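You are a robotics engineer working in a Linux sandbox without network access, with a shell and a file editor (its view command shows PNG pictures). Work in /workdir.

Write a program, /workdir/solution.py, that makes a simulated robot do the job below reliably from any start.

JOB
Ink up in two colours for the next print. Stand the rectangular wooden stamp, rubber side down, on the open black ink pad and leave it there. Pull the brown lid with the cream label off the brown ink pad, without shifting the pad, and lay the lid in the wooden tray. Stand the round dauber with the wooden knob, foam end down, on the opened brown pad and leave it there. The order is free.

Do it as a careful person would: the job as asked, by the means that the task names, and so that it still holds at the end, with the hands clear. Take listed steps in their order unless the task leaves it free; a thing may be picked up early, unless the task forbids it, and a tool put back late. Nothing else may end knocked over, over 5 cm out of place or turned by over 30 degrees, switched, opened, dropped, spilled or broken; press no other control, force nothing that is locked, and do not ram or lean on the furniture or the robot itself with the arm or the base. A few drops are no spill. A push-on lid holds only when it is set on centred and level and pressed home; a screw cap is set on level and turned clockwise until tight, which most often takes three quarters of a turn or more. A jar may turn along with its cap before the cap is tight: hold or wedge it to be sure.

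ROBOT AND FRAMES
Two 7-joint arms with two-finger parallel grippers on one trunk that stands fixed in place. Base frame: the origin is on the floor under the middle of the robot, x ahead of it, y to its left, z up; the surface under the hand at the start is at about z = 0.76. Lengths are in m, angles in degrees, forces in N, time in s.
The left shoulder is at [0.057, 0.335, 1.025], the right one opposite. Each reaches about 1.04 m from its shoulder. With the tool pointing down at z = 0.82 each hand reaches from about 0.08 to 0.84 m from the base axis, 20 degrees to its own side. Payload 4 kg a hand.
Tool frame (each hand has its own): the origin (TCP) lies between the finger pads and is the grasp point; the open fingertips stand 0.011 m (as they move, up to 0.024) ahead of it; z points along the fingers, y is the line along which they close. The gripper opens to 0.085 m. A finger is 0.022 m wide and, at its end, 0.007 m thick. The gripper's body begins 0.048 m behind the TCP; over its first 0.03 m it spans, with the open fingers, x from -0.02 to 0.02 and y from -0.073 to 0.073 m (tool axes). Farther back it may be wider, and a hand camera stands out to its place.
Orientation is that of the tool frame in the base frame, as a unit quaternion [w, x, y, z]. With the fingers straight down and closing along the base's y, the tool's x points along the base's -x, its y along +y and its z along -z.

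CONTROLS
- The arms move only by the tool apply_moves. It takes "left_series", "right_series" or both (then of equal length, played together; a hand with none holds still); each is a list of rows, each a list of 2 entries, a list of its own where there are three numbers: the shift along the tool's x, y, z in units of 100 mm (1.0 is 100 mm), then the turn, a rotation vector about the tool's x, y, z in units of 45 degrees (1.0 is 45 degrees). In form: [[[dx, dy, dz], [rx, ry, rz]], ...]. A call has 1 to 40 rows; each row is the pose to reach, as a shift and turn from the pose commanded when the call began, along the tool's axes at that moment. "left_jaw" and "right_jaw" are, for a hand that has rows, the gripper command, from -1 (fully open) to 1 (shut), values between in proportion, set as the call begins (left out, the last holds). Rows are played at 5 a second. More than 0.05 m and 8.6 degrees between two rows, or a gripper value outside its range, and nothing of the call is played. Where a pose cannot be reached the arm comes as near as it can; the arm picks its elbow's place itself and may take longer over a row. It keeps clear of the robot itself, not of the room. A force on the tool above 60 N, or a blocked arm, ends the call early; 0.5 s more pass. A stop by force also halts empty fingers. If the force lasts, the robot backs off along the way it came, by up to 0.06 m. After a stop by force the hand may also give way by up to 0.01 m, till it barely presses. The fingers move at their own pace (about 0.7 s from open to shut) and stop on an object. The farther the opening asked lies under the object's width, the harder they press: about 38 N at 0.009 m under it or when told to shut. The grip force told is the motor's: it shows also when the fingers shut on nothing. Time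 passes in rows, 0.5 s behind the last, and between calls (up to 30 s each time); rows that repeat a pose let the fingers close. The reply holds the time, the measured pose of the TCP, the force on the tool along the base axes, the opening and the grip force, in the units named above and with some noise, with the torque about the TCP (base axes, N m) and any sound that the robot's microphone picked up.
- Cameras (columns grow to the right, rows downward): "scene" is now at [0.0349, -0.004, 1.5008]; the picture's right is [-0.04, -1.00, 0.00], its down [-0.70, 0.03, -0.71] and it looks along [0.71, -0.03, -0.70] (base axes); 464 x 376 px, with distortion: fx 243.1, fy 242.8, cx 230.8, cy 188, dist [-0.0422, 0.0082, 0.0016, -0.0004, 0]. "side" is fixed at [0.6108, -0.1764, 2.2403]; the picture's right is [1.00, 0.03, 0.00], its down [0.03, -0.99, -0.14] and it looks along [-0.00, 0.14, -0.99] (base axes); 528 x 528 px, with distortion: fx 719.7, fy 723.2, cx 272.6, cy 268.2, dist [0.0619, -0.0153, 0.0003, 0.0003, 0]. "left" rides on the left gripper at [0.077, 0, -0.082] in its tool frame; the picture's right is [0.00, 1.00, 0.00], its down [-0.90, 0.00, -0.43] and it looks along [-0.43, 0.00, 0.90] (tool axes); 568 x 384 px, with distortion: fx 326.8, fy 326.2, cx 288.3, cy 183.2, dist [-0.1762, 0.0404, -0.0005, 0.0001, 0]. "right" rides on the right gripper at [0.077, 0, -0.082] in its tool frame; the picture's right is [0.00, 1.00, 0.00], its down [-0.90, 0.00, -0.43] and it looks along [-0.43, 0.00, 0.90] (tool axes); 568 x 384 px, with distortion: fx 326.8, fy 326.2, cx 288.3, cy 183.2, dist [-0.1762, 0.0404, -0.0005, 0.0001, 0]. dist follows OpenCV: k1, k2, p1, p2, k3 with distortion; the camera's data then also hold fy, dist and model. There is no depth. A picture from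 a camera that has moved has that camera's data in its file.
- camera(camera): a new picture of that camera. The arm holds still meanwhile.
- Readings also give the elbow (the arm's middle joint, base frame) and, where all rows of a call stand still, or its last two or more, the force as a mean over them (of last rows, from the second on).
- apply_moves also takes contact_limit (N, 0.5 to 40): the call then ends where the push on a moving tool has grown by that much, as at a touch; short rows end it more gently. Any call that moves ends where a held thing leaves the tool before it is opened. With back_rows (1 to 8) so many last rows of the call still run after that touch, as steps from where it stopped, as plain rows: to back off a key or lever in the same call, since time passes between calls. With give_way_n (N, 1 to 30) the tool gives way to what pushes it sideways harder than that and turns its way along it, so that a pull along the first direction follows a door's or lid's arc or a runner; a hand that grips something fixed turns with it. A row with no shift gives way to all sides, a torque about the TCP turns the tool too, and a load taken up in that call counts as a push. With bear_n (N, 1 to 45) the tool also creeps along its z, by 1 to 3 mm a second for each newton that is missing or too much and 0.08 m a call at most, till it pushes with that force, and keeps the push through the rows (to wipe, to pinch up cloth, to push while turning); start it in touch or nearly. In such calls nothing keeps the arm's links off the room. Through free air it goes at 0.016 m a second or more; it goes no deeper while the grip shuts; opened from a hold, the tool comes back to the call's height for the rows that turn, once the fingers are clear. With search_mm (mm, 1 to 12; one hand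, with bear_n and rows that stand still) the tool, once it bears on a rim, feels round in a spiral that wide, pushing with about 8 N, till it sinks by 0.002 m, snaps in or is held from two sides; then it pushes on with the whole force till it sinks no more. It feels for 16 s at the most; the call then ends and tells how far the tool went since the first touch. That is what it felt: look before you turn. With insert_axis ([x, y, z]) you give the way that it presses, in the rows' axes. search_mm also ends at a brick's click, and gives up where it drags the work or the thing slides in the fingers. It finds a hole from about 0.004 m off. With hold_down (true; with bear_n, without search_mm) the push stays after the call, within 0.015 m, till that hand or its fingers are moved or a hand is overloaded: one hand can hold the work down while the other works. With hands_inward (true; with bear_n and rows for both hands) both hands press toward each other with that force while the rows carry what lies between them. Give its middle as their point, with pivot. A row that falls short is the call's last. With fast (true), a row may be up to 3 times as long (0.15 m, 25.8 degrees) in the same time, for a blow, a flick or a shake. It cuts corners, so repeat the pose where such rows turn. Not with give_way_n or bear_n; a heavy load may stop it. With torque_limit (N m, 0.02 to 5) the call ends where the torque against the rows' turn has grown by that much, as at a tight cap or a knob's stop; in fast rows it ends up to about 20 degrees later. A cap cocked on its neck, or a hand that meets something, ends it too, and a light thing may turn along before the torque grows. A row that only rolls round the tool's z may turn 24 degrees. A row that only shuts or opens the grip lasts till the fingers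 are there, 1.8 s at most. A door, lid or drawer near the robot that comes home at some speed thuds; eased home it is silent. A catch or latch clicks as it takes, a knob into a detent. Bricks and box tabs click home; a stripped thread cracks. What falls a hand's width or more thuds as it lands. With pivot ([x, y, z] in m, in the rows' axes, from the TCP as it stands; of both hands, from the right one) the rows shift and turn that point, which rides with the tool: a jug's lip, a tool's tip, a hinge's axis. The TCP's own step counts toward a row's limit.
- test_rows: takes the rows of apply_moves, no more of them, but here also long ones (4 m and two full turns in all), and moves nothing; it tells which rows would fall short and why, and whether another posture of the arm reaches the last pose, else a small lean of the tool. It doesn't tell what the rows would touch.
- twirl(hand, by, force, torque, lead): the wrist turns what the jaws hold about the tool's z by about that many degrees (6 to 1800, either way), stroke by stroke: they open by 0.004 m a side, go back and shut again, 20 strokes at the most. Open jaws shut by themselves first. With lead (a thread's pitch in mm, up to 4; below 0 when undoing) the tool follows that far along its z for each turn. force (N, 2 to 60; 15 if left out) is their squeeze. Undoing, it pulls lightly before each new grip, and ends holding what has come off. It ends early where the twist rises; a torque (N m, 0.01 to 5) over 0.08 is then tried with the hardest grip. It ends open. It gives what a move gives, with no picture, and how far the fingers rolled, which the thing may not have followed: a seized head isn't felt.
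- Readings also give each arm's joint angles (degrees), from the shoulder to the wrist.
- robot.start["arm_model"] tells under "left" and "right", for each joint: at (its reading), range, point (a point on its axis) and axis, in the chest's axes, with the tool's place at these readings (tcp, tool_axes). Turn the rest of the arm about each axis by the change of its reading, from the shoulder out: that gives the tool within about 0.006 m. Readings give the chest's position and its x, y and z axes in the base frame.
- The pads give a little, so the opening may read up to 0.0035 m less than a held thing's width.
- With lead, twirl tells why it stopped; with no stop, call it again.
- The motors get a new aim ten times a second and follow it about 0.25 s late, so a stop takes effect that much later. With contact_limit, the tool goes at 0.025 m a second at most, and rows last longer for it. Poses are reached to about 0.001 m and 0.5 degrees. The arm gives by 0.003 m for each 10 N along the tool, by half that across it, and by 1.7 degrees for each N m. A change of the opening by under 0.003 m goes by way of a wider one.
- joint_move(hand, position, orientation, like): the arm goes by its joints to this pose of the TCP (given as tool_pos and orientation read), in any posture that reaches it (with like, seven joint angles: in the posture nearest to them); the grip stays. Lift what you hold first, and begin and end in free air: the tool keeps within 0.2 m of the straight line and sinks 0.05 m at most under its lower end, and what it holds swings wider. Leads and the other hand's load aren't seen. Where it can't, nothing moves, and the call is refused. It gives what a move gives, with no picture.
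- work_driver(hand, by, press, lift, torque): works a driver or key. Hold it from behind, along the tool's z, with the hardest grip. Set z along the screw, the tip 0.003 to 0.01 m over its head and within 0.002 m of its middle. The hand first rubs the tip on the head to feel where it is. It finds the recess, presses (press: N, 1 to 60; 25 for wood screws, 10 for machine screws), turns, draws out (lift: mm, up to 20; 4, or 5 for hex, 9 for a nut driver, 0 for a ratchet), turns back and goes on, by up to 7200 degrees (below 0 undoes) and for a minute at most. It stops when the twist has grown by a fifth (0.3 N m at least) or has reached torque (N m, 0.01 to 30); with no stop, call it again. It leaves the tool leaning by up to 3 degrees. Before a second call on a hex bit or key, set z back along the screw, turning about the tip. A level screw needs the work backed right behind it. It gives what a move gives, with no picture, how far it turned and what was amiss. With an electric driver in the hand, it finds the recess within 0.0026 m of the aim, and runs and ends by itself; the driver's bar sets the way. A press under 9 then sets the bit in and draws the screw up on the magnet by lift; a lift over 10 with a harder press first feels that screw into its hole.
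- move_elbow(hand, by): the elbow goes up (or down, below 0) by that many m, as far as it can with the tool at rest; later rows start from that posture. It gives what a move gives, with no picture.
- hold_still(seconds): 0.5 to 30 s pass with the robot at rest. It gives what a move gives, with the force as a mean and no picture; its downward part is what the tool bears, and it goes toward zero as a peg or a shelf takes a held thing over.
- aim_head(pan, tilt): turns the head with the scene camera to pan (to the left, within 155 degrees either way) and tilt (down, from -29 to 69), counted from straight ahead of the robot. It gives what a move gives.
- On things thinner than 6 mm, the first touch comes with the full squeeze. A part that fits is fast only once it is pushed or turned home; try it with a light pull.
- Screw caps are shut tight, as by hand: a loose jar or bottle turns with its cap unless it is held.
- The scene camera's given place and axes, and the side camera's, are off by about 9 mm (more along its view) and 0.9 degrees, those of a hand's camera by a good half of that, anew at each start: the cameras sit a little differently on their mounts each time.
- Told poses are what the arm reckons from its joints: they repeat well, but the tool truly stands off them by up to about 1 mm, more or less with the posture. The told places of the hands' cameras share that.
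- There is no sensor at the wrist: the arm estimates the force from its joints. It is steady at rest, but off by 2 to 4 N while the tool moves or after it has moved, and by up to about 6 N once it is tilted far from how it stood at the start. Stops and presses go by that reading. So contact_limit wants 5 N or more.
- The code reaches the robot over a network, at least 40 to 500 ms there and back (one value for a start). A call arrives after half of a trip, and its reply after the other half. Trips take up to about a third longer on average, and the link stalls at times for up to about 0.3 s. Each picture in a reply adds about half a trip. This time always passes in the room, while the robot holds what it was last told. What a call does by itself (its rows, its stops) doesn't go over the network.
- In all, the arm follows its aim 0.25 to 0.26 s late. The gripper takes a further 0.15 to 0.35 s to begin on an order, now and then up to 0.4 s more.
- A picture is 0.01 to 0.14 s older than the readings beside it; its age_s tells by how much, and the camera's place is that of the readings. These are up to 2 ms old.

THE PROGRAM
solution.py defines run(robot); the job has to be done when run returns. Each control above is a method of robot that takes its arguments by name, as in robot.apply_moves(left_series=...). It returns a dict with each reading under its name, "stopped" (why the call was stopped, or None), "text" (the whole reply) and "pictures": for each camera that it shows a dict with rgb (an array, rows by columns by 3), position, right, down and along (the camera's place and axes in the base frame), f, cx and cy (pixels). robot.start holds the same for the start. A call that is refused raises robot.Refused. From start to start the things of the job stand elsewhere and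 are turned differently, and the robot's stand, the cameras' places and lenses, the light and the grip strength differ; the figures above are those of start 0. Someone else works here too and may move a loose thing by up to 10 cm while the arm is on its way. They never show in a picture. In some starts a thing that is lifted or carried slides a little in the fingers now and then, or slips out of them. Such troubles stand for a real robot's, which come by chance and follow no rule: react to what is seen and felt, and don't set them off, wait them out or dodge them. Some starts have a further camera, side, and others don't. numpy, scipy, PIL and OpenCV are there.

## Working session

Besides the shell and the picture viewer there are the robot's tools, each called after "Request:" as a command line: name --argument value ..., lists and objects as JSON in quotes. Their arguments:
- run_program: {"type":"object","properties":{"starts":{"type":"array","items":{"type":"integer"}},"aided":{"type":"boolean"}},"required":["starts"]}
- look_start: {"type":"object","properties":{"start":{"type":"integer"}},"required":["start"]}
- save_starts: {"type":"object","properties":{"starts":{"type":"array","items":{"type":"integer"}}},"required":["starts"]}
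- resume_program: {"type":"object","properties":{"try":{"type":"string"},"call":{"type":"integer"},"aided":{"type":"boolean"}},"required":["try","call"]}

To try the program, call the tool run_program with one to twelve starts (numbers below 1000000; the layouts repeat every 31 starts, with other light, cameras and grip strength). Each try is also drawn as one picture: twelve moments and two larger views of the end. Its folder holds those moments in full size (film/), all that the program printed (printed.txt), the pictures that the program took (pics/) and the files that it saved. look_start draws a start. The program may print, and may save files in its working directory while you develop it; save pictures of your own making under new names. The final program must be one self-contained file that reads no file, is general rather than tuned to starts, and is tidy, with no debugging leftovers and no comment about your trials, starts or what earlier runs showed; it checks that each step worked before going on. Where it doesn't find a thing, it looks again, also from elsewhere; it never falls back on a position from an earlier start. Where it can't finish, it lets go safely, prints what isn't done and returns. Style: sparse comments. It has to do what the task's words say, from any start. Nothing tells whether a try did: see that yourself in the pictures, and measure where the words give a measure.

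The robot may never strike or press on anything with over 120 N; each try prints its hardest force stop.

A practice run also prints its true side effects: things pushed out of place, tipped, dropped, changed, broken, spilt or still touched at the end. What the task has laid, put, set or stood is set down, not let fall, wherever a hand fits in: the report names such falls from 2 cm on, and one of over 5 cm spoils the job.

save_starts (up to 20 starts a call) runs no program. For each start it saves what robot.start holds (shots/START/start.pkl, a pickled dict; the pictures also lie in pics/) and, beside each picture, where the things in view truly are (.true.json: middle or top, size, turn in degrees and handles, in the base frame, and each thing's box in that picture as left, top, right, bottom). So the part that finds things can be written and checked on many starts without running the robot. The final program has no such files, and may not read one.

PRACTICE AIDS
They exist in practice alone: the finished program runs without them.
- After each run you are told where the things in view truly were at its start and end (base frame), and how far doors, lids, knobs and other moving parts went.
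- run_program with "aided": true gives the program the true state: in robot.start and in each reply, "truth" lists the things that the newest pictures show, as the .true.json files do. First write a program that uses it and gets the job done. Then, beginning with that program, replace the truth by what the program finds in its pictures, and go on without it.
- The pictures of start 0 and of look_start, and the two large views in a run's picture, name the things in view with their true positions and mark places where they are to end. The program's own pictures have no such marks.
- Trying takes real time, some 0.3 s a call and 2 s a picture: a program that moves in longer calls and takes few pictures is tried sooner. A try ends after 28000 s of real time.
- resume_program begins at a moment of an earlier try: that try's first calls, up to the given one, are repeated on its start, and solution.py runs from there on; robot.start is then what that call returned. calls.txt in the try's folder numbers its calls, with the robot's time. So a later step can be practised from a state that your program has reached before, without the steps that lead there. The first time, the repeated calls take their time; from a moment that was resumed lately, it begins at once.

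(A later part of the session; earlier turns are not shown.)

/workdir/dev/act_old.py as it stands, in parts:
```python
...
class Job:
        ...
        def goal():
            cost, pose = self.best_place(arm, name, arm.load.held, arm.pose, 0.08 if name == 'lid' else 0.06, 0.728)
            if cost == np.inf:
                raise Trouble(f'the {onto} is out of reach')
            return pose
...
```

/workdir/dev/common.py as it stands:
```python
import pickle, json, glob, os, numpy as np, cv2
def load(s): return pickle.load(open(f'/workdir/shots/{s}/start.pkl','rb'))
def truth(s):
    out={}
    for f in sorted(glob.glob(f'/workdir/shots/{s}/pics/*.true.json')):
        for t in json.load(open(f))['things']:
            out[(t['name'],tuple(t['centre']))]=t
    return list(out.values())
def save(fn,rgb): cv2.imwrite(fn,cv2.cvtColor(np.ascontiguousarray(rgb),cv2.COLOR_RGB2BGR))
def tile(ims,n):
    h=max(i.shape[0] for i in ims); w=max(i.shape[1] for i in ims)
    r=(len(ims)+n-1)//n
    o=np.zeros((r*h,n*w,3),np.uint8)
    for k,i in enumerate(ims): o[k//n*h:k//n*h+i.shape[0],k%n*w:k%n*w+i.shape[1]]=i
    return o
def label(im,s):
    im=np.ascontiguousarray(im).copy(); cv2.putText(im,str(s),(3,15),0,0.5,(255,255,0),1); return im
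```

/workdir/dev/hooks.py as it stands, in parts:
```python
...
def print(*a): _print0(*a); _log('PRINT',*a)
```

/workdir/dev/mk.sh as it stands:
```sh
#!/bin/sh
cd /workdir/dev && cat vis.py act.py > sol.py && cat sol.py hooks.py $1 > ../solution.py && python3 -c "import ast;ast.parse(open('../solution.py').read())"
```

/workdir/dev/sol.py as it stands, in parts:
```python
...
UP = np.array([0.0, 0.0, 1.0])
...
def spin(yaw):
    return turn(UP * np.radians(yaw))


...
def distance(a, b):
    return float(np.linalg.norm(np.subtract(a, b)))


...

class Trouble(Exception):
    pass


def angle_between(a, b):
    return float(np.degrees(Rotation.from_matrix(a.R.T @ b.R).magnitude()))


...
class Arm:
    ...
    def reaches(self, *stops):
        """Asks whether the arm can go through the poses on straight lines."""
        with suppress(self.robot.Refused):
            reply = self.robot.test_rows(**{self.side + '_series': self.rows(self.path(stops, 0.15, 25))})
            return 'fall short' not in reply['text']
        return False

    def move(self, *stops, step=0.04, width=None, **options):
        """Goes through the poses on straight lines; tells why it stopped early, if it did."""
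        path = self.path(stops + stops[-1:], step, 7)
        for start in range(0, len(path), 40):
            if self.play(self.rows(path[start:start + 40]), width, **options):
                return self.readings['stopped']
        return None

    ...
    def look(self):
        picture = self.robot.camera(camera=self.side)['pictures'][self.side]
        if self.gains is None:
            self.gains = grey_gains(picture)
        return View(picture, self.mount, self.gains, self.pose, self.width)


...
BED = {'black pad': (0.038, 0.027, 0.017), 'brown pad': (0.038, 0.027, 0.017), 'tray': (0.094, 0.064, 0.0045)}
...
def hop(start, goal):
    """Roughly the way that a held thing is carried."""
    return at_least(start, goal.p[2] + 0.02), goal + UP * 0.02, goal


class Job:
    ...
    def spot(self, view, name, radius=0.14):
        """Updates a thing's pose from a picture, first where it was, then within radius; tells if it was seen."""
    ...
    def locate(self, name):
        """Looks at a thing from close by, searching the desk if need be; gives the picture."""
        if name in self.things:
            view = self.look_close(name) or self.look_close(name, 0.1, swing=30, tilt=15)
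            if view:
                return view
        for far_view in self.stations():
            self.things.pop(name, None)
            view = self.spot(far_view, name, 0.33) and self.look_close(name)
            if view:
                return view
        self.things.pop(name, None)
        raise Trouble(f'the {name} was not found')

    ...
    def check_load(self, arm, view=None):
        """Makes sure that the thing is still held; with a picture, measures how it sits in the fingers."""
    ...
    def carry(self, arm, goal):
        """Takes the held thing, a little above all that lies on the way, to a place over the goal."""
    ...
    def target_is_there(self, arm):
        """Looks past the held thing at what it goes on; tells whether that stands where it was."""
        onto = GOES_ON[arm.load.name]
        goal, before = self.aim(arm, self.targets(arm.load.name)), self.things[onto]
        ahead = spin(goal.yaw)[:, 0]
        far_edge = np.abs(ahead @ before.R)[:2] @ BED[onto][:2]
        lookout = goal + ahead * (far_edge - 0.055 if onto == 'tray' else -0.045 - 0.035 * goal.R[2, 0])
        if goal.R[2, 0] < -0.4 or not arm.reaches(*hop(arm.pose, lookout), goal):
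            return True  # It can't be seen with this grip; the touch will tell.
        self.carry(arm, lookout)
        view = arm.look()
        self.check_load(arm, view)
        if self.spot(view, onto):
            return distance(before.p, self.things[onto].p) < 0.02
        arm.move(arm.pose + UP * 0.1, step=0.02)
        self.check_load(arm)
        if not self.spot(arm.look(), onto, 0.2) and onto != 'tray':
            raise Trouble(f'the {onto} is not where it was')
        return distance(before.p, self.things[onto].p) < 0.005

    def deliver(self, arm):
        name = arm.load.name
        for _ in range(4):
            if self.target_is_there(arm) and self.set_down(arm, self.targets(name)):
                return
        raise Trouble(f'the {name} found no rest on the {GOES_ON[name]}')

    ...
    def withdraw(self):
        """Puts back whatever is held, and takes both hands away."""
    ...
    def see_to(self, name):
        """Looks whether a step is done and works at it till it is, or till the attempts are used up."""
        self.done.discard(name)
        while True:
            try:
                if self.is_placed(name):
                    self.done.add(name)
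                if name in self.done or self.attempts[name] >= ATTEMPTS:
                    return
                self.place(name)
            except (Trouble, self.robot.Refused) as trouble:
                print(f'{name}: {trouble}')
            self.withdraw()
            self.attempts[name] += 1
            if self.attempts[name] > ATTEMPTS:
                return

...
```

```bash
cd /workdir/dev; cat vis.py
```

```text
"""Inks up in two colours: stamp on the black pad, brown lid in the tray, dauber on the brown pad."""
import re
from collections import namedtuple
from contextlib import suppress
from copy import copy
from functools import lru_cache
from itertools import islice, product

import cv2
import numpy as np
from scipy import ndimage
from scipy.optimize import least_squares, minimize
from scipy.spatial.transform import Rotation

DESK = 0.76
UP = np.array([0.0, 0.0, 1.0])


# ---------------------------------------------------------------- geometry

def turn(vector):
    return Rotation.from_rotvec(vector).as_matrix()


def spin(yaw):
    return turn(UP * np.radians(yaw))


def wrap(angle, period=360):
    return (angle + period / 2) % period - period / 2


def distance(a, b):
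    return float(np.linalg.norm(np.subtract(a, b)))


class Pose:
    def __init__(self, p, R=np.eye(3)):
        self.p, self.R = np.array(p, float), R

    def __matmul__(self, other):
        return Pose(self.apply(other.p), self.R @ other.R)

    def __add__(self, shift):
        return Pose(self.p + shift, self.R)

    def __sub__(self, shift):
        return Pose(self.p - shift, self.R)

    def inverse(self):
        return Pose(-self.p @ self.R, self.R.T)

    def apply(self, points):
        return np.asarray(points) @ self.R.T + self.p

    def local(self, points):
        return (np.asarray(points) - self.p) @ self.R

    def nudged(self, step, axes=np.eye(3)):
        return Pose(self.p + axes @ step[:3], turn(axes @ step[3:]) @ self.R)

    @property
    def yaw(self):
        return float(np.degrees(np.arctan2(self.R[1, 0], self.R[0, 0])))

    @property
    def lean(self):
        return float(np.degrees(np.arccos(np.clip(self.R[2, 2], -1, 1))))


def box_distance(points, half, radius=0.0):
    """Signed distance from a centred box with rounded corners."""
    d = np.abs(points) - (np.asarray(half) - radius)
    return np.linalg.norm(np.maximum(d, 0), axis=-1) + np.minimum(d.max(-1), 0) - radius


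def hand_axes(heading, tilt):
    """Fingers down and camera outward; tilt leans the fingertips toward the heading."""
    return spin(heading) @ turn([0, -np.radians(tilt), 0]) @ np.diag([1.0, -1.0, -1.0])


def fingertip(width):
    """How far the fingertips stand ahead of the TCP; they swing on a link as they close."""
    return np.sqrt(0.057 ** 2 - (width / 2 - 0.0063) ** 2) - 0.033


def tip_drop(width, tilt):
    """How far the lowest corner of a finger lies under the TCP."""
    return fingertip(width) * np.cos(np.radians(tilt)) + 0.011 * abs(np.sin(np.radians(tilt)))


def hand_boxes(width):
    """Lower and upper corners in the tool frame: fingers, knuckles, palm, wrist and camera."""
    gap, tip = width / 2, fingertip(width)
    half = np.array([[(-0.011, gap, tip - 0.038), (0.011, gap + 0.0135, tip)],
                     [(-0.014, gap + 0.003, tip - 0.065), (0.014, gap + 0.031, tip - 0.033)]])
    rest = [[(-0.02, -0.073, -0.078), (0.02, 0.073, -0.048)],
            [(-0.04, -0.05, -0.2), (0.04, 0.05, -0.078)],
            [(0.04, -0.025, -0.115), (0.098, 0.025, -0.072)]]
    return np.sort(np.concatenate([half, half * (1, -1, 1), rest]), axis=1)


def box_points(low, high, spacing):
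    axes = [np.linspace(a, b, int((b - a) / spacing) + 2) for a, b in zip(low, high)]
    points = np.array(list(product(*axes)))
    return points[((points == low) | (points == high)).any(1)]


# ---------------------------------------------------------------- the things

# A thing's frame lies in the middle of its foot, x along its length.
# mark: half length, half width and corner radius of the outline that is fitted to the picture.
# levels: the outline's height, and its height on a side that faces the camera.
# bands: (from, to, weight) by distance from that outline, for the first rough search.
Shape = namedtuple('Shape', 'size foot mark levels edge feature bands')
SIDE_POINTS = 18
PAD = (0.092, 0.069, 0.017)
GROOVE = (0.0386, 0.02735, 0.004)
SHAPES = {
    'stamp': Shape((0.066, 0.034, 0.025), DESK + 0.003, (0.02775, 0.0119, 0.003), (0.025, 0.025), 'line', 'pale',
                   [(-1, -0.007, -0.6), (-0.005, 0.004, 1), (0.007, 0.012, -0.4)]),
    'lid': Shape((0.092, 0.069, 0.013), DESK + 0.008, (0.038, 0.025, 0.0094), (0.013, 0.013), 'label', 'cream',
                 [(-0.008, -0.001, 1), (0.001, 0.007, -1)]),
    'black pad': Shape(PAD, DESK + 0.002, GROOVE, (0.017, 0.012), 'line', 'plain dark',
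                       [(-1, 0.001, 1), (0.004, 0.014, -1)]),
    'brown pad': Shape(PAD, DESK, GROOVE, (0.017, 0.012), 'line', 'brown',
                       [(-1, 0.006, 1), (0.009, 0.018, -1)]),
    'tray': Shape((0.2, 0.14, 0.025), DESK, (0.1005, 0.0705, 0.004), (0.021, 0.007), 'wall', 'brown',
                  [(-0.025, 0, 1), (0.002, 0.016, -1)]),
    'dauber': Shape((0.034, 0.034, 0.07), DESK, None, None, None, 'wood', None),
}
DAUBER_WOOD = [(0.008, 0.017), (0.0125, 0.017), (0.02, 0.007), (0.038, 0.0075),
               (0.05, 0.0115), (0.057, 0.013), (0.066, 0.0095), (0.07, 0.0055)]  # height, radius
DAUBER_RINGS = np.array([[(r * np.cos(a), r * np.sin(a), z) for a in np.arange(24) * np.pi / 12]
                         for z, r in DAUBER_WOOD])
KNOB = np.array([0, 0, 0.057])

# How far a fit may move a pose: shifts (m) and turns (rad).
FLAT = np.array([0.03, 0.03, 0.001, 0, 0, 1])
SLIDE = np.array([0.03, 0.03, 0, 0, 0, 1])
LEVEL = np.array([0.03, 0.03, 0.02, 0, 0, 1])
LOOSE = np.array([0.03, 0.03, 0.02, 0.15, 0.15, 1])
HELD = np.array([0.01, 0.003, 0.01, 0.03, 0.2, 0.03])


def body(name, pose):
    """Points whose hull is the thing; the first half of them lie on its foot."""
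    a, b, height = SHAPES[name].size
    if name == 'dauber':
        rim = DAUBER_RINGS[0, :, :2]
        return pose.apply([(x, y, 0) for x, y in rim] + [(0.7 * x, 0.7 * y, height) for x, y in rim])
    return pose.apply([(x, y, z) for z in (0, height) for x in (-a / 2, a / 2) for y in (-b / 2, b / 2)])


def lying(knob, foot):
    """The dauber on its side, from the middles of its knob and its foot."""
    x, y, z = knob - foot
    axes = spin(np.degrees(np.arctan2(y, x))) @ turn([0, np.arctan2(np.hypot(x, y), z), 0])
    return Pose(knob - axes @ KNOB, axes)


# ---------------------------------------------------------------- pictures

class View:
    """A hand camera's picture with its colours balanced and its mounting error taken out."""

    def __init__(self, picture, mount, gains, tool, width):
        self.picture = picture
        self.rgb = cv2.GaussianBlur(picture['rgb'].astype(np.float32), (0, 0), 0.6) * np.float32(gains)
        self.matrix = np.array([[picture['f'], 0, picture['cx']], [0, picture['fy'], picture['cy']], [0, 0, 1]])
        self.lens = np.array(picture['dist'], float)
        self.told = Pose(picture['position'], np.column_stack([picture[k] for k in ('right', 'down', 'along')]))
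        self.remount(mount)
        self.clear = np.pad(np.ones(np.array(self.rgb.shape[:2]) - 4, np.uint8), 2)
        for low, high in hand_boxes(width)[:4]:
            self.hide(tool.apply(box_points(low, high, 0.02)))

    def hide(self, body):
        cv2.fillConvexPoly(self.clear, cv2.convexHull(np.int32(self.project(body))), 0)

    def without(self, bodies):
        view = copy(self)
        view.clear = self.clear.copy()
        for body in bodies:
            view.hide(body)
        return view

    def remount(self, mount):
        self.eye = self.told @ Pose(mount[:3], turn(mount[3:]))

    def project(self, points):
        q = self.eye.local(points)
        x, y = (np.clip(q[..., i] / np.maximum(q[..., 2], 1e-3), -1.4, 1.4) for i in (0, 1))
        k1, k2, p1, p2 = self.lens[:4]
        r = x * x + y * y
        bulge = 1 + k1 * r + k2 * r * r
        bent = np.stack([x * bulge + 2 * p1 * x * y + p2 * (r + 2 * x * x),
                         y * bulge + 2 * p2 * x * y + p1 * (r + 2 * y * y)], -1)
        return bent * np.diag(self.matrix)[:2] + self.matrix[:2, 2]

    def rays(self, pixels):
        """Directions in the camera's own axes."""
        flat = cv2.undistortPoints(np.float64(pixels).reshape(-1, 1, 2), self.matrix, self.lens)[:, 0]
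        return np.column_stack([flat, np.ones(len(flat))])

    def shows(self, points):
        pixels = np.clip(np.rint(self.project(points)), 0, np.array(self.clear.shape[::-1]) - 1).astype(int)
        return self.clear[pixels[..., 1], pixels[..., 0]] > 0

    def colours(self, points):
        pixels = np.float32(self.project(points))
        return cv2.remap(self.rgb, pixels[..., 0], pixels[..., 1], cv2.INTER_LINEAR, borderMode=cv2.BORDER_REPLICATE)


def grey_gains(picture):
    """Channel gains that make the desk, the commonest surface, neutral."""
    rgb = cv2.blur(picture['rgb'].astype(np.float32), (7, 7))[::4, ::4].reshape(-1, 3)
    rgb = rgb[(rgb.min(1) > 45) & (rgb.max(1) < 220)]
    cast = np.log(rgb / rgb[:, 1:2])
    centre = np.zeros(3)
    for spread in (0.3, 0.15, 0.06):
        near = np.abs(cast - centre).max(1) < spread
        if near.any():
            centre = np.median(cast[near], 0)
    return np.exp(-centre)


def light(rgb):
    return np.log(rgb.mean(-1) + 10)


def warmth(rgb):
    return (rgb[..., 0] - rgb[..., 2]) / (rgb.sum(-1) + 30)


def feature(name, rgb):
    if name == 'cream':
        return np.log(rgb[..., 2] + 10) - 2 * warmth(rgb)
    if name == 'pale':
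        return light(rgb) + 6 * np.clip((rgb[..., 1] - rgb[..., 2]) / (rgb.sum(-1) + 30), 0, 0.07)
    if name == 'plain dark':
        return -cv2.dilate(light(rgb), np.ones((9, 9)))
    if name == 'brown':
        return np.clip(warmth(rgb) / 0.12, 0, 1)
    red, green, blue = np.moveaxis(rgb, -1, 0)
    return np.clip(350 * (green - blue - 0.5 * np.abs(red - green)) / (green + 40), 0, 55)


def outline(mark):
    """Points on the straight sides of a mark, and their outward normals."""
    a, b, r = mark
    points, normals = [], []
    for side, t in product((-1, 1), np.linspace(-1, 1, SIDE_POINTS)):
        points += [(side * a, t * (b - r), 0), (t * (a - r), side * b, 0)]
        normals += [(side, 0, 0), (0, side, 0)]
    return np.array(points), np.array(normals, float)


Trace = namedtuple('Trace', 'view rays heights sides hidden')


def trace(view, name, pose, reach):
    """Finds the thing's outline in the picture, up to reach from where pose puts it."""
    shape = SHAPES[name]
    points, normals = outline(shape.mark)
    facing = ((pose.local(view.eye.p) - points) * normals).sum(1) > 0
    points[:, 2] = np.where(facing, shape.levels[1], shape.levels[0])
    pixel = distance(view.eye.p, pose.p) / view.picture['f']
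    step = max(pixel, 0.0005) / 3
    arm = 6
    offsets = np.arange(-int(reach / step) - 2 * arm, int(reach / step) + 2 * arm + 1) * step
    probes = pose.apply(points[:, None] + offsets[:, None] * normals[:, None])
    rgb = view.colours(probes)
    if shape.edge == 'line':
        profile = light(rgb)
        response = np.minimum(np.roll(profile, arm, 1), np.roll(profile, -arm, 1)) - profile
        least = 0.04
    else:
        if shape.edge == 'label':
            profile = ndimage.grey_closing(np.sqrt(rgb[..., 2]) / 10, size=(1, int(0.002 / step) | 1))
        else:
            profile = np.clip(warmth(rgb) * 6, 0, 1.2)
        response = np.roll(profile, arm, 1) - np.roll(profile, -arm, 1)
        response = ndimage.gaussian_filter1d(response, 3, axis=1)
        least = 0.15
    response = np.where(np.abs(offsets) <= reach, response, -1) * view.shows(probes)
    nearness = (1 - 0.5 * (offsets / reach) ** 2).clip(0.1)
    best = (np.tanh(response / (6 * least)) * nearness).argmax(1).clip(arm, len(offsets) - arm)
    rows = np.arange(len(points))
    for _ in range(arm - 2):
        best += np.stack([response[rows, best + k] for k in (-1, 0, 1)]).argmax(0) - 1
    before, peak, after = (response[rows, best + k] for k in (-1, 0, 1))
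    fine = (0.5 * (before - after) / np.minimum(before - 2 * peak + after, -1e-6)).clip(-0.5, 0.5)
    found = pose.apply(points + (offsets[best] + fine * step)[:, None] * normals)
    keep = (peak > least) & (np.minimum(before, after) > 0)
    sides = np.tile([0, 1], len(points) // 2) + 2 * (rows >= len(points) // 2)
    hidden = ~view.shows(probes[:, np.abs(offsets) < 2 * pixel]).all(1) & ~keep
    return Trace(view, view.rays(view.project(found))[keep], points[keep, 2], sides[keep], sides[hidden])


def misfit(found, name, pose):
    """How far each traced point lies from the outline, in pixels."""
    eye = pose.inverse() @ found.view.eye
    rays = found.rays @ eye.R.T
    points = eye.p + rays * ((found.heights - eye.p[2]) / rays[:, 2])[:, None]
    a, b, r = SHAPES[name].mark
    return box_distance(points[:, :2], (a, b), r) * found.view.picture['f'] / np.linalg.norm(eye.p)


def fit_outline(view, name, pose, freedom, axes, reach):
    tolerance = 2.5 if name == 'tray' else 1.0
    step = np.zeros(6)
    for span in (reach, reach / 2, reach / 4, reach / 4):
        found = trace(view, name, pose.nudged(step * freedom, axes), max(span, 0.002))

        def errors(x):
            return np.append(misfit(found, name, pose.nudged(x * freedom, axes)) / tolerance, x / 2)
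        step = least_squares(errors, step, loss='cauchy', f_scale=max(0.5, span / 0.003), max_nfev=12).x
    pose = pose.nudged(step * freedom, axes)
    hits = np.bincount(found.sides[np.abs(misfit(found, name, pose)) < tolerance], minlength=4) / SIDE_POINTS
    hidden = np.bincount(found.hidden, minlength=4) / SIDE_POINTS
    # A hidden stretch counts half as much as the stretches in view do.
    shares = hits + 0.5 * hidden * hits.mean() / max(1 - hidden.mean(), 0.33)
    return pose, float(min(shares.mean(), np.sort(shares)[1] + 0.2))


def has_its_colours(view, name, pose):
    shape = SHAPES[name]
    points, normals = outline(shape.mark)

    def band(measure, offset):
        places = pose.apply(points + offset * normals + UP * shape.size[2])
        return np.where(view.shows(places), measure(view.colours(places[None])[0]), np.nan)

    def typical(values, share=50):
        return np.nanpercentile(values, share) if np.isfinite(values).any() else np.nan
    if name == 'lid':
        return typical(band(warmth, 0.004)) > 0.055 and typical(band(light, -0.005) - band(light, 0.004)) > 0.3
    if name == 'stamp':
        lettered = typical(band(light, -0.008) - band(light, 0.002), 20) < -0.2
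        return lettered and (typical(band(warmth, 0.002)) > 0.03 or typical(band(light, 0.002)) > 5.4)
    tint, brightness = typical(band(warmth, -0.004)), typical(band(light, -0.004))
    if name == 'black pad':
        return tint < 0.05 and brightness < 4.9 and typical(abs(band(light, -0.004) - band(light, -0.007))) < 0.12
    return tint > 0.08 and tint > 1.5 * typical(band(warmth, 0.018), 35) and brightness < 5.1


def cut_out(image, low, size):
    return cv2.warpAffine(image, np.float32([[1, 0, -low[0]], [0, 1, -low[1]]]), tuple(size), flags=cv2.INTER_NEAREST)


def silhouette_match(view, wood, pose, doubt=0.4):
    """How well the dauber's silhouette covers the wood-coloured patch there, and no more."""
    rings = view.project(pose.apply(DAUBER_RINGS))
    fringe = int(0.008 * view.picture['f'] / max(distance(view.eye.p, pose.p), 0.1)) + 1
    low = rings.min((0, 1)).astype(int) - fringe
    size = rings.max((0, 1)).astype(int) + fringe + 1 - low
    patch, clear = cut_out(wood, low, size), cut_out(view.clear, low, size)
    mask = np.zeros(patch.shape, np.uint8)
    for pair in zip(rings, rings[1:]):
        cv2.fillConvexPoly(mask, cv2.convexHull(np.int32((np.concatenate(pair) - low) * 16)), 255, cv2.LINE_AA, 4)
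    mask = cv2.erode(mask, np.ones((3, 3))) / np.float32(255)
    ring = cv2.dilate(mask, np.ones((2 * fringe + 1,) * 2)) - mask
    inside, outside = mask * clear, ring * clear
    if inside.sum() < 0.6 * mask.sum() + 20 or outside.max() < 1:
        return 0.0
    level, ground = (patch * inside).sum() / inside.sum(), np.median(patch[outside > 0.5])
    woody = np.clip((patch - ground) / max(level - ground, 20) * 2 - 0.5, 0, 1)
    spill = (woody * outside).sum() + doubt * (ring - outside).sum()
    return float((woody * inside).sum() / (inside.sum() + spill) * np.clip((level - ground) / 25, 0, 1))


def fit_dauber(view, pose, freedom, axes):
    wood = feature('wood', view.rgb)
    doubt = 0 if freedom is HELD else 0.4
    free = np.flatnonzero(freedom[:5] if pose.lean < 45 else freedom)

    def moved(x):
        step = np.zeros(6)
        step[free] = x
        return pose.nudged(step * freedom, axes)

    def cost(x):
        return 0.02 * (x @ x) - silhouette_match(view, wood, moved(x), doubt)
    x = np.zeros(len(free))
    for size in (0.3, 0.1):
        result = minimize(cost, x, method='Nelder-Mead',
                          options=dict(initial_simplex=x + size * np.eye(len(x) + 1, len(x)), xatol=0.005, fatol=1))
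        x = result.x
    return moved(x), -float(result.fun)


def fit(view, name, pose, freedom=FLAT, axes=np.eye(3)):
    """Refines a pose; gives it back with a score from 0 to 1."""
    if name == 'dauber':
        return fit_dauber(view, pose, freedom, axes)
    best, best_score = pose, 0.0
    for reach in (0.004, 0.01):
        fitted, score = fit_outline(view, name, pose, freedom, axes, reach)
        if score > best_score and has_its_colours(view, name, fitted):
            best, best_score = fitted, score
        if best_score > 0.93:
            break
    return best, best_score


def side_kernels(shape, yaw, half, cell):
    """One filter for each side of a thing's mark, made of the shape's bands."""
    patch = np.stack(np.meshgrid(*[np.arange(-half, half + 1) * cell] * 2, indexing='ij'), -1) @ spin(yaw)[:2, :2]
    d = box_distance(patch, shape.mark[:2], shape.mark[2])
    scaled = patch / shape.mark[:2]
    side = np.concatenate([scaled, -scaled], -1).argmax(-1)
    kernels = np.zeros((4,) + d.shape, np.float32)
    for k, (low, high, weight) in product(range(4), shape.bands):
        band = (side == k) & (d >= low) & (d < high)
        kernels[k] += band * weight / band.sum()
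    return kernels


def guesses(view, name, middle, radius, count):
    """The likeliest places of a thing within radius of middle, from the picture laid flat."""
    shape, cell = SHAPES[name], 0.004 if name == 'tray' else 0.002
    half = int((np.hypot(*shape.size[:2]) / 2 + 0.015) / cell)
    cells = int(radius / cell) + half + 2
    span = (np.arange(-2 * cells, 2 * cells) + 0.5) * cell / 2
    fine = np.stack(np.meshgrid(span, span, [0.0], indexing='ij'), -1)[:, :, 0] + middle
    lift = UP * shape.size[2] * (0.5 if name == 'dauber' else 1)
    image, grid = (cv2.resize(np.float32(a), None, fx=0.5, fy=0.5, interpolation=cv2.INTER_AREA)
                   for a in (feature(shape.feature, view.colours(fine + lift)), fine))
    shown = view.shows(grid + lift)
    if not shown.any():
        return []
    image[~shown] = np.median(image[shown])

    def peaks(score):
        score = score * shown * (np.linalg.norm(grid - middle, axis=-1) <= radius)
        found = np.argwhere((score == ndimage.maximum_filter(score, 9)) & (score > max(0, 0.2 * score.max())))
        return sorted(map(tuple, found), key=lambda at: -score[at])
    if name == 'dauber':
        blobs = peaks(cv2.GaussianBlur(image, (0, 0), 4) - cv2.GaussianBlur(image, (0, 0), 12))
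        return [Pose(grid[at]) for at in blobs[:count]]
    yaws = np.arange(-90, 90, 7.5)
    kernels = [side_kernels(shape, yaw, half, cell) for yaw in yaws]
    scores = np.array([cv2.filter2D(image, -1, k.sum(0)) for k in kernels])
    found = []
    for i, j in peaks(scores.max(0))[:40]:
        k = scores[:, i, j].argmax()
        sides = (kernels[k] * image[i - half:i + half + 1, j - half:j + half + 1]).sum((1, 2))
        found.append((np.sort(sides)[:2].sum(), Pose(grid[i, j], spin(yaws[k]))))
    return [pose for _, pose in sorted(found, key=lambda f: -f[0])[:count]]


def refine(view, name, pose):
    """Fits a thing that rests somewhere; the stamp and the lid may lie at any height or lean."""
    if name == 'dauber':
        return fit(view, name, pose, SLIDE)
    if name not in ('stamp', 'lid'):
        fitted, score = fit(view, name, pose)
        return Pose(np.append(fitted.p[:2], pose.p[2]), fitted.R), score
    level, score = fit(view, name, Pose(pose.p, spin(pose.yaw)), LEVEL)
    leaning, leaning_score = fit(view, name, level if pose.lean < 1 else pose, LOOSE)
    if leaning.lean > 6 and leaning_score >= score:
        return leaning, leaning_score
    return level, score


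def fit_held(view, name, tool, held):
    """Fits a thing between the fingers, where it may have slid down or swung."""
    best, best_score = tool @ held, 0.0
    for slide, swing in product((0, 0.009, 0.018), (0, 0.3, -0.3)):
        start = tool @ Pose(np.zeros(3), turn([0, swing, 0])) @ held - UP * slide
        pose, score = fit(view, name, start, HELD, tool.R)
        if score > best_score + 0.03:
            best, best_score = pose, score
        if best_score > 0.72:
            break
    return best, best_score
```

```bash
cd /workdir/dev; cat hooks.py x3.py lg.sh pl.sh sh.sh rp.py; ls /workdir /workdir/tries 2>/dev/null | tail -30
```

```text
# ---- dev hooks
import pickle, time, sys as _sys
_N=[0]
def _log(*a):
    with open('log.txt','a') as f: f.write(' '.join(str(x) for x in a)+'\n')
def _ps(p): return None if p is None else f'{np.round(p.p,4).tolist()} y{p.yaw:.1f} l{p.lean:.1f}'
def _who():
    f=_sys._getframe(2); o=[]
    while f and len(o)<3:
        n=f.f_code.co_name
        if not n.startswith('_') and n not in('move','play','<lambda>'): o.append(n)
        f=f.f_back
    return '<'.join(o)
def _state(a):
    r=a.readings; s=a.side
    return f"{s[0]} t{r['clock']:.0f} {r[s+'_tool_pos']} y{a.pose.yaw:.0f} t{180-a.pose.lean:.0f} F{r[s+'_ft_force']} w{a.width} g{a.squeeze} q{[round(x) for x in r[s+'_joint angles']]} {r.get('stopped') or ''} {[l for l in r.get('text','').split(chr(10)) if 'heard' in l or 'out of reach' in l] or ''}"
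def _wrap(cls,name,after):
    old=getattr(cls,name)
    def _new(self,*a,**k):
        out=old(self,*a,**k); after(self,out,*a,**k); return out
    setattr(cls,name,_new)
_wrap(Arm,'play',lambda s,o,*a,**k:_log(' ',_who(),_state(s)))
_wrap(Arm,'swing',lambda s,o,*a,**k:_log('  swing',_state(s)))
def _pic(s,v):
    v.n=_N[0]; pickle.dump(dict(pic=v.picture,mount=s.mount,gains=s.gains,p=s.pose.p,R=s.pose.R,width=s.width,side=s.side),open(f'v{_N[0]:03d}.pkl','wb')); _N[0]+=1
_wrap(Arm,'look',_pic)
_S=[]
_fit0=fit
def fit(views,name,pose,*a,**k):
    out=_fit0(views,name,pose,*a,**k); _S.append(round(out[1],2)); return out
def _sp(s,o,view,name,*a,**k):
    _log('SPOT',view.n,name,o,_ps(s.things.get(name)),_S[:],_who()); _S.clear()
_wrap(Job,'spot',_sp)
def _ld(s,o,arm,view=None):
    if view is not None: _log('LOAD',view.n,arm.load.name,o,np.round(arm.load.held.p,4).tolist(),_ps(arm.pose@arm.load.held),_S[:]); _S.clear()
_wrap(Job,'check_load',_ld)
_wrap(Job,'calibrate',lambda s,o,arm:_log('CAL',arm.side,o,np.round(arm.mount*1000,1).tolist(),_ps(s.things['lid'])))
_wrap(Job,'is_placed',lambda s,o,name:_log('PLACED',name,o,GOES_ON[name] in s.things and _ps(s.things[GOES_ON[name]].inverse()@s.things[name])))
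_wrap(Job,'take',lambda s,o,arm,name,g:_log('GRIP',name,arm.side,_ps(g.pose),np.round(g[1:],3).tolist()))
_wrap(Job,'hold_pad',lambda s,o,arm,g:_log('GRIP hold',arm.side,_ps(g.pose),np.round(g[1:],3).tolist()))
_wrap(Job,'shift',lambda s,o,name,t:_log('GRIP shifted',name,_ps(s.things[name])))
def _lw(s,o,goal,step=0.005,force=7):
    if o and step==0.002 and s.load: _log('TOUCH',s.load.name,round((s.pose.p[2]-goal.p[2]-0.012)*1000,1))
_wrap(Arm,'lower',_lw)
_T=[0]
def _rc(s,o,*a):
    _T[0]+=1
    if not o: _log('TEST',s.side,o,_who())
_wrap(Arm,'reaches',_rc)
_print0=print
def print(*a): _print0(*a); _log('PRINT',*a)

CASES=[((0.6,-0.25),0),((0.55,-0.3),90),((0.5,-0.3),200),((0.7,-0.3),180),((0.55,-0.16),300),((0.72,-0.28),260),((0.45,-0.2),130),((0.62,-0.15),20)]
def run(robot):
    job=Job(robot); L,R=job.arms
    job.prepare(); job.see_to('lid')
    def tr(*n): return [(x['centre'],x['tilt']) for x in robot.camera(camera='scene')['truth'] if x['name'] in n]
    for xy,d in CASES:
        try:
            job.locate('dauber')
            target=Pose((*xy,DESK)); tg=[target@Pose((0,0,0),spin(y)) for y in range(0,360,30)]
            arm,grip=job.best_grip('dauber',tg); job.take(arm,'dauber',grip)
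            g=job.aim(arm,tg); job.carry(arm,g)
            lean=Pose(g.p+UP*0.003,turn(spin(d+90)[:,0]*np.radians(36))@g.R)
            arm.move(lean+UP*0.02); arm.move(lean,step=0.01); arm.set_width(0.07); arm.load=None
            job.things['dauber']=target
        except (Trouble,robot.Refused,TypeError) as e:
            print('X',e)
        job.withdraw()
        print('CASE',xy,d,tr('ink dauber'))
        job.attempts['dauber']=2; job.see_to('dauber')
        print(' ->','dauber' in job.done,job.attempts['dauber']-2,tr('ink dauber','sepia ink pad'))
#!/bin/sh
# brief digest of runs: lg.sh 012
for d in /workdir/runs/$1_*; do echo "== $(basename $d)"; grep -E "^(CAL.*False|PLACED|PRINT|GRIP|LOAD.*False)|left the tool|out of reach|swing.*travel" $d/log.txt | sed 's/np.float64//g; s/\([0-9]\.[0-9]\{4\}\)[0-9]*/\1/g' | awk '!/^PLACED.*True/ || !s[$2]++' | cut -c1-${2:-150}; done
#!/bin/sh
# pull digest: pl.sh 018
for d in /workdir/runs/$1_*; do python3 - $d <<'P'
import sys,re
d=sys.argv[1]; out=[]; z0=None
for l in open(d+'/log.txt'):
    m=re.match(r'\s+(\w+)\S* ([lr]) t\d+ \[([^]]*)\].*F\[([^]]*)\] w(\S+) g(\S+)',l)
    if l.startswith('TOUCH'): out.append('T'+l.split()[1][0]+l.split()[2])
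    if not m: continue
    z=float(m[3].split(',')[2]); F=float(m[4].split(',')[2]); snd=''.join(re.findall(r'heard: (\w+)',l))
    if m[1]=='press_down': out.append(f'| g{m[6]} P{F:.0f}:'); h=m[2]; z0=None
    elif m[1]=='pull_lid' and z<0.81 and out:
        if m[2]!=h:
            z0=z0 or z; out.append(f'{(z-z0)*1000:.0f}/{-F:.0f}{snd}')
        else: out.append('rel'+snd)
print(d.split('/')[-1],' '.join(out))
P
done
#!/bin/sh
# sh.sh run from to : log excerpt
sed -n "/$2/,/$3/p" /workdir/runs/$1/log.txt | sed -E 's/np.float64//g; s/([0-9]\.[0-9]{4})[0-9]*/\1/g; s/q\[[^]]*\]//; s/<[a-z_<>]*//; s/stopped in row [0-9]+ \([a-z ]*\): //' | head -${4:-40} | cut -c1-${5:-140}
import sys,re,glob,pickle
sys.path.insert(0,'/workdir/dev')
from common import save,tile,label
from sol import *
def rdir(d): return sorted(glob.glob('/workdir/runs/*'+d))[-1]
def view(d,n):
    r=pickle.load(open(f'{rdir(d)}/v{n:03d}.pkl','rb')); return View(r['pic'],r['mount'],r['gains'],Pose(r['p'],r['R']),r['width'])
def spots(d,n):
    out=[]
    for l in open(rdir(d)+'/log.txt'):
        m=re.match(rf'(SPOT|LOAD) {n} (.*?) (True|False) (?:\[[^\]]*\] )?(\[[^\]]*\]) y(\S+) l(\S+)',l)
        if m: out.append((m[2],Pose(eval(m[4]),spin(float(m[5]))),m[3]))
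    return out
def draw(v,items,k=1,crop=None):
    im=cv2.resize(v.picture['rgb'],None,fx=k,fy=k,interpolation=cv2.INTER_CUBIC)
    for name,p,ok in items:
        sh=SHAPES[name]; P=DAUBER_RINGS[[1,5]].reshape(-1,3) if name=='dauber' else outline(sh.mark)[0]+UP*sh.size[2]
        for q in (v.project(p.apply(P))+0.5)*k-0.5: cv2.circle(im,(int(round(q[0])),int(round(q[1]))),0 if k<2 else 1,(0,255,0) if ok=='True' else (255,0,0),-1)
    return im
if __name__=='__main__':
    cols=int(sys.argv[1]); k=float(sys.argv[2]); ims=[]
    for a in sys.argv[3:]:
        d,ix=a.split(':')
        for n in map(int,ix.split(',')): ims.append(label(draw(view(d,n),spots(d,n),k),f'{d} {n}'))
    save('/workdir/dev/sheet.png',tile(ims,cols))
/workdir:
dev
pics
runs
shots
solution.py
start0
```

```bash
cd /workdir/dev; python3 rp.py 3 0.8 023_start26:37,38,142,143 023_start4:183,184; grep -E "^(SPOT|LOAD) (37|38|142|143) " ../runs/023_start26/log.txt | cut -c1-220; cat ../runs/023_start26/printed.txt | cut -c1-200
```

```text
LOAD 37 dauber True [-0.0437, -0.0, 0.0395] [0.5168, 0.004, 0.8007] y-0.5 l1.3 [0.95]
SPOT 37 brown pad False [0.5915, 0.0023, 0.76] y-0.4 l0.0 [0.43, 0.2, 0.2] target_is_there<deliver<place
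SPOT 38 brown pad False [0.5915, 0.0023, 0.76] y-0.4 l0.0 [0.0, 0.0, 0.0, 0.0, 0.0, 0.0] target_is_there<deliver<place
LOAD 142 dauber True [-0.0433, 0.0004, 0.0421] [0.5165, 0.0036, 0.7987] y-0.8 l1.4 [0.86]
SPOT 142 brown pad False [0.5893, 0.0027, 0.76] y-0.3 l0.0 [0.43, 0.26, 0.2] target_is_there<deliver<place
SPOT 143 brown pad False [0.5893, 0.0027, 0.76] y-0.3 l0.0 [0.0, 0.0, 0.0, 0.0, 0.13, 0.0] target_is_there<deliver<place
CASE (0.6, -0.25) 0 [([0.613, -0.26, 0.775], 95)]
dauber: the brown pad is not where it was
dauber: the brown pad is not where it was
dauber: the dauber slipped out of the fingers
 -> True 4 [([0.591, 0.002, 0.768], 0), ([0.596, 0.0, 0.812], 0)]
CASE (0.55, -0.3) 90 [([0.549, -0.332, 0.795], 0)]
dauber: the dauber slipped out of the fingers
 -> True 2 [([0.591, 0.002, 0.768], 0), ([0.59, 0.002, 0.812], 0)]
X the dauber slipped out of the fingers
CASE (0.5, -0.3) 200 [([0.554, -0.106, 0.795], 0)]
dauber: the dauber slipped out of the fingers
 -> True 2 [([0.589, 0.002, 0.768], 0), ([0.592, -0.002, 0.812], 0)]
CASE (0.7, -0.3) 180 [([0.685, -0.298, 0.775], 95)]
dauber: the dauber slipped out of the fingers
 -> True 2 [([0.589, 0.002, 0.768], 0), ([0.6, -0.001, 0.812], 0)]
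CASE (0.55, -0.16) 300 [([0.552, -0.178, 0.775], 95)]
dauber: the dauber slipped out of the fingers
dauber: the brown pad is not where it was
dauber: the brown pad is not where it was
dauber: the brown pad is not where it was
dauber: the brown pad is not where it was
dauber: the dauber slipped out of the fingers
 -> False 6 [([0.589, 0.002, 0.768], 0), ([0.548, -0.198, 0.775], 95)]
CASE (0.72, -0.28) 260 [([0.726, -0.248, 0.795], 0)]
dauber: the dauber slipped out of the fingers
 -> True 2 [([0.588, 0.002, 0.768], 0), ([0.588, 0.002, 0.812], 0)]
CASE (0.45, -0.2) 130 [([-0.097, -0.463, 0.015], 95)]
dauber: the dauber was not found
dauber: the dauber was not found
dauber: the dauber was not found
dauber: the dauber was not found
dauber: the dauber was not found
dauber: the dauber was not found
dauber: the dauber was not found
 -> False 7 [([0.588, 0.002, 0.768], 0), ([-0.097, -0.463, 0.015], 95)]
X the dauber was not found
CASE (0.62, -0.15) 20 [([-0.097, -0.463, 0.015], 95)]
dauber: the dauber was not found
dauber: the dauber was not found
dauber: the dauber was not found
dauber: the dauber was not found
dauber: the dauber was not found
dauber: the dauber was not found
dauber: the dauber was not found
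 -> False 7 [([0.588, 0.002, 0.768], 0), ([-0.097, -0.463, 0.015], 95)]
```

View /workdir/dev/sheet.png

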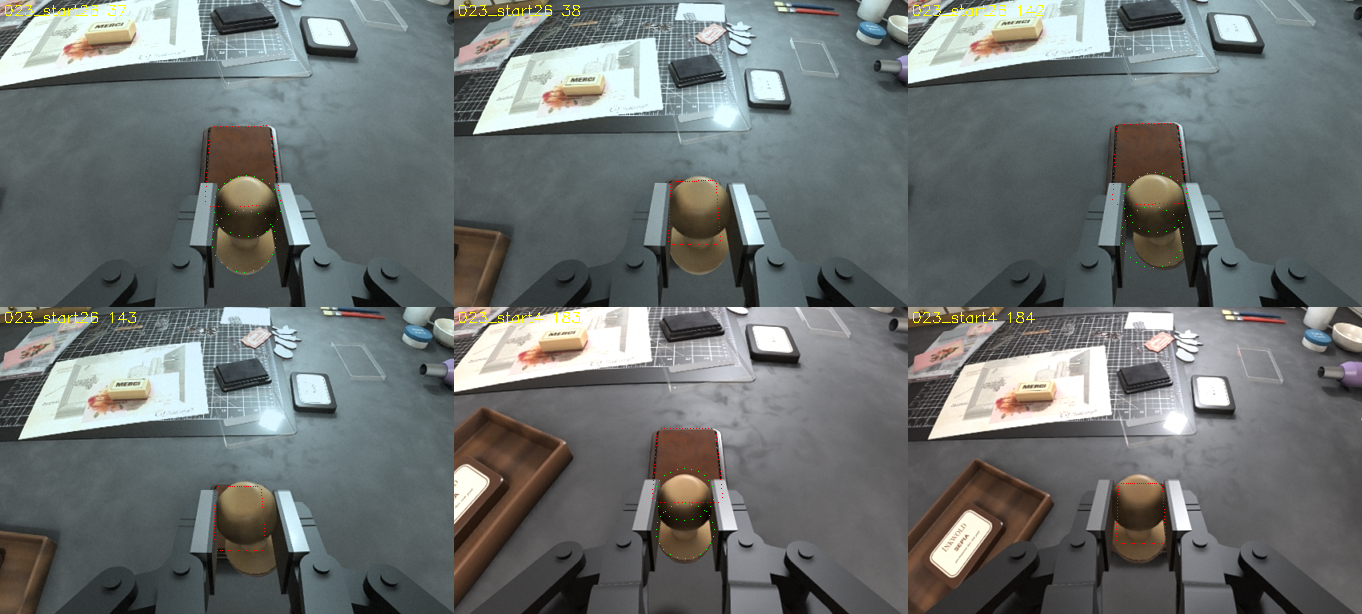

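```bash
cd /workdir/dev; python3 - <<'P'
s=open('act.py').read()
old=s[s.index("        ahead = spin(goal.yaw)[:, 0]\n        far_edge"):s.index("    def deliver(")]
new='''        ahead, slope = spin(goal.yaw)[:, 0], goal.R[2, 0] / -goal.R[2, 2]
        far_edge = np.abs(ahead @ before.R)[:2] @ BED[onto][:2]
        lookout = goal + ahead * (far_edge - 0.055 if onto == 'tray' else -0.045 - 0.04 * slope)
        if slope < -0.45 or not arm.reaches(*hop(arm.pose, lookout), goal):
            return True  # It can't be seen with this grip; the touch will tell.
        self.carry(arm, lookout)
        view = arm.look()
        self.check_load(arm, view)
        if self.spot(view, onto):
            return distance(before.p, self.things[onto].p) < 0.02
        arm.move(arm.pose + UP * 0.1 - ahead * 0.03 * slope, step=0.02)
        self.check_load(arm)
        if not self.spot(arm.look(), onto, 0.2) and onto != 'tray':
            raise Trouble(f'the {onto} is not where it was')
        return distance(before.p, self.things[onto].p) < 0.005

'''
s=s.replace(old,new)
s=s.replace('''class Trouble(Exception):
    pass
''','''class Trouble(Exception):
    pass


class Missing(Trouble):
    pass
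''')
s=s.replace("raise Trouble(f'the {name} was not found')","raise Missing(f'the {name} was not found')")
s=s.replace('''                print(f'{name}: {trouble}')
            self.withdraw()
''','''                print(f'{name}: {trouble}')
                if isinstance(trouble, Missing):  # A search of the whole desk counts as three attempts.
                    self.attempts[name] += 2
            self.withdraw()
''')
open('act.py','w').write(s)
P
./mk.sh; awk 'length>120{print FILENAME": "FNR": "length}' sol.py; sed -n 316,322p act.py
```

```text
sol.py: 672: 122
        arm.travel(arm.viewpoint(np.asarray(point), span, **how))
        return arm.look()

    def look_close(self, name, farther=0.0, **how):
        before = self.things[name]
        span = (0.3 if name == 'tray' else 0.2) + farther
        view = self.look_at(before.apply(UP * SHAPES[name].size[2] * 0.6), span, **how)
```

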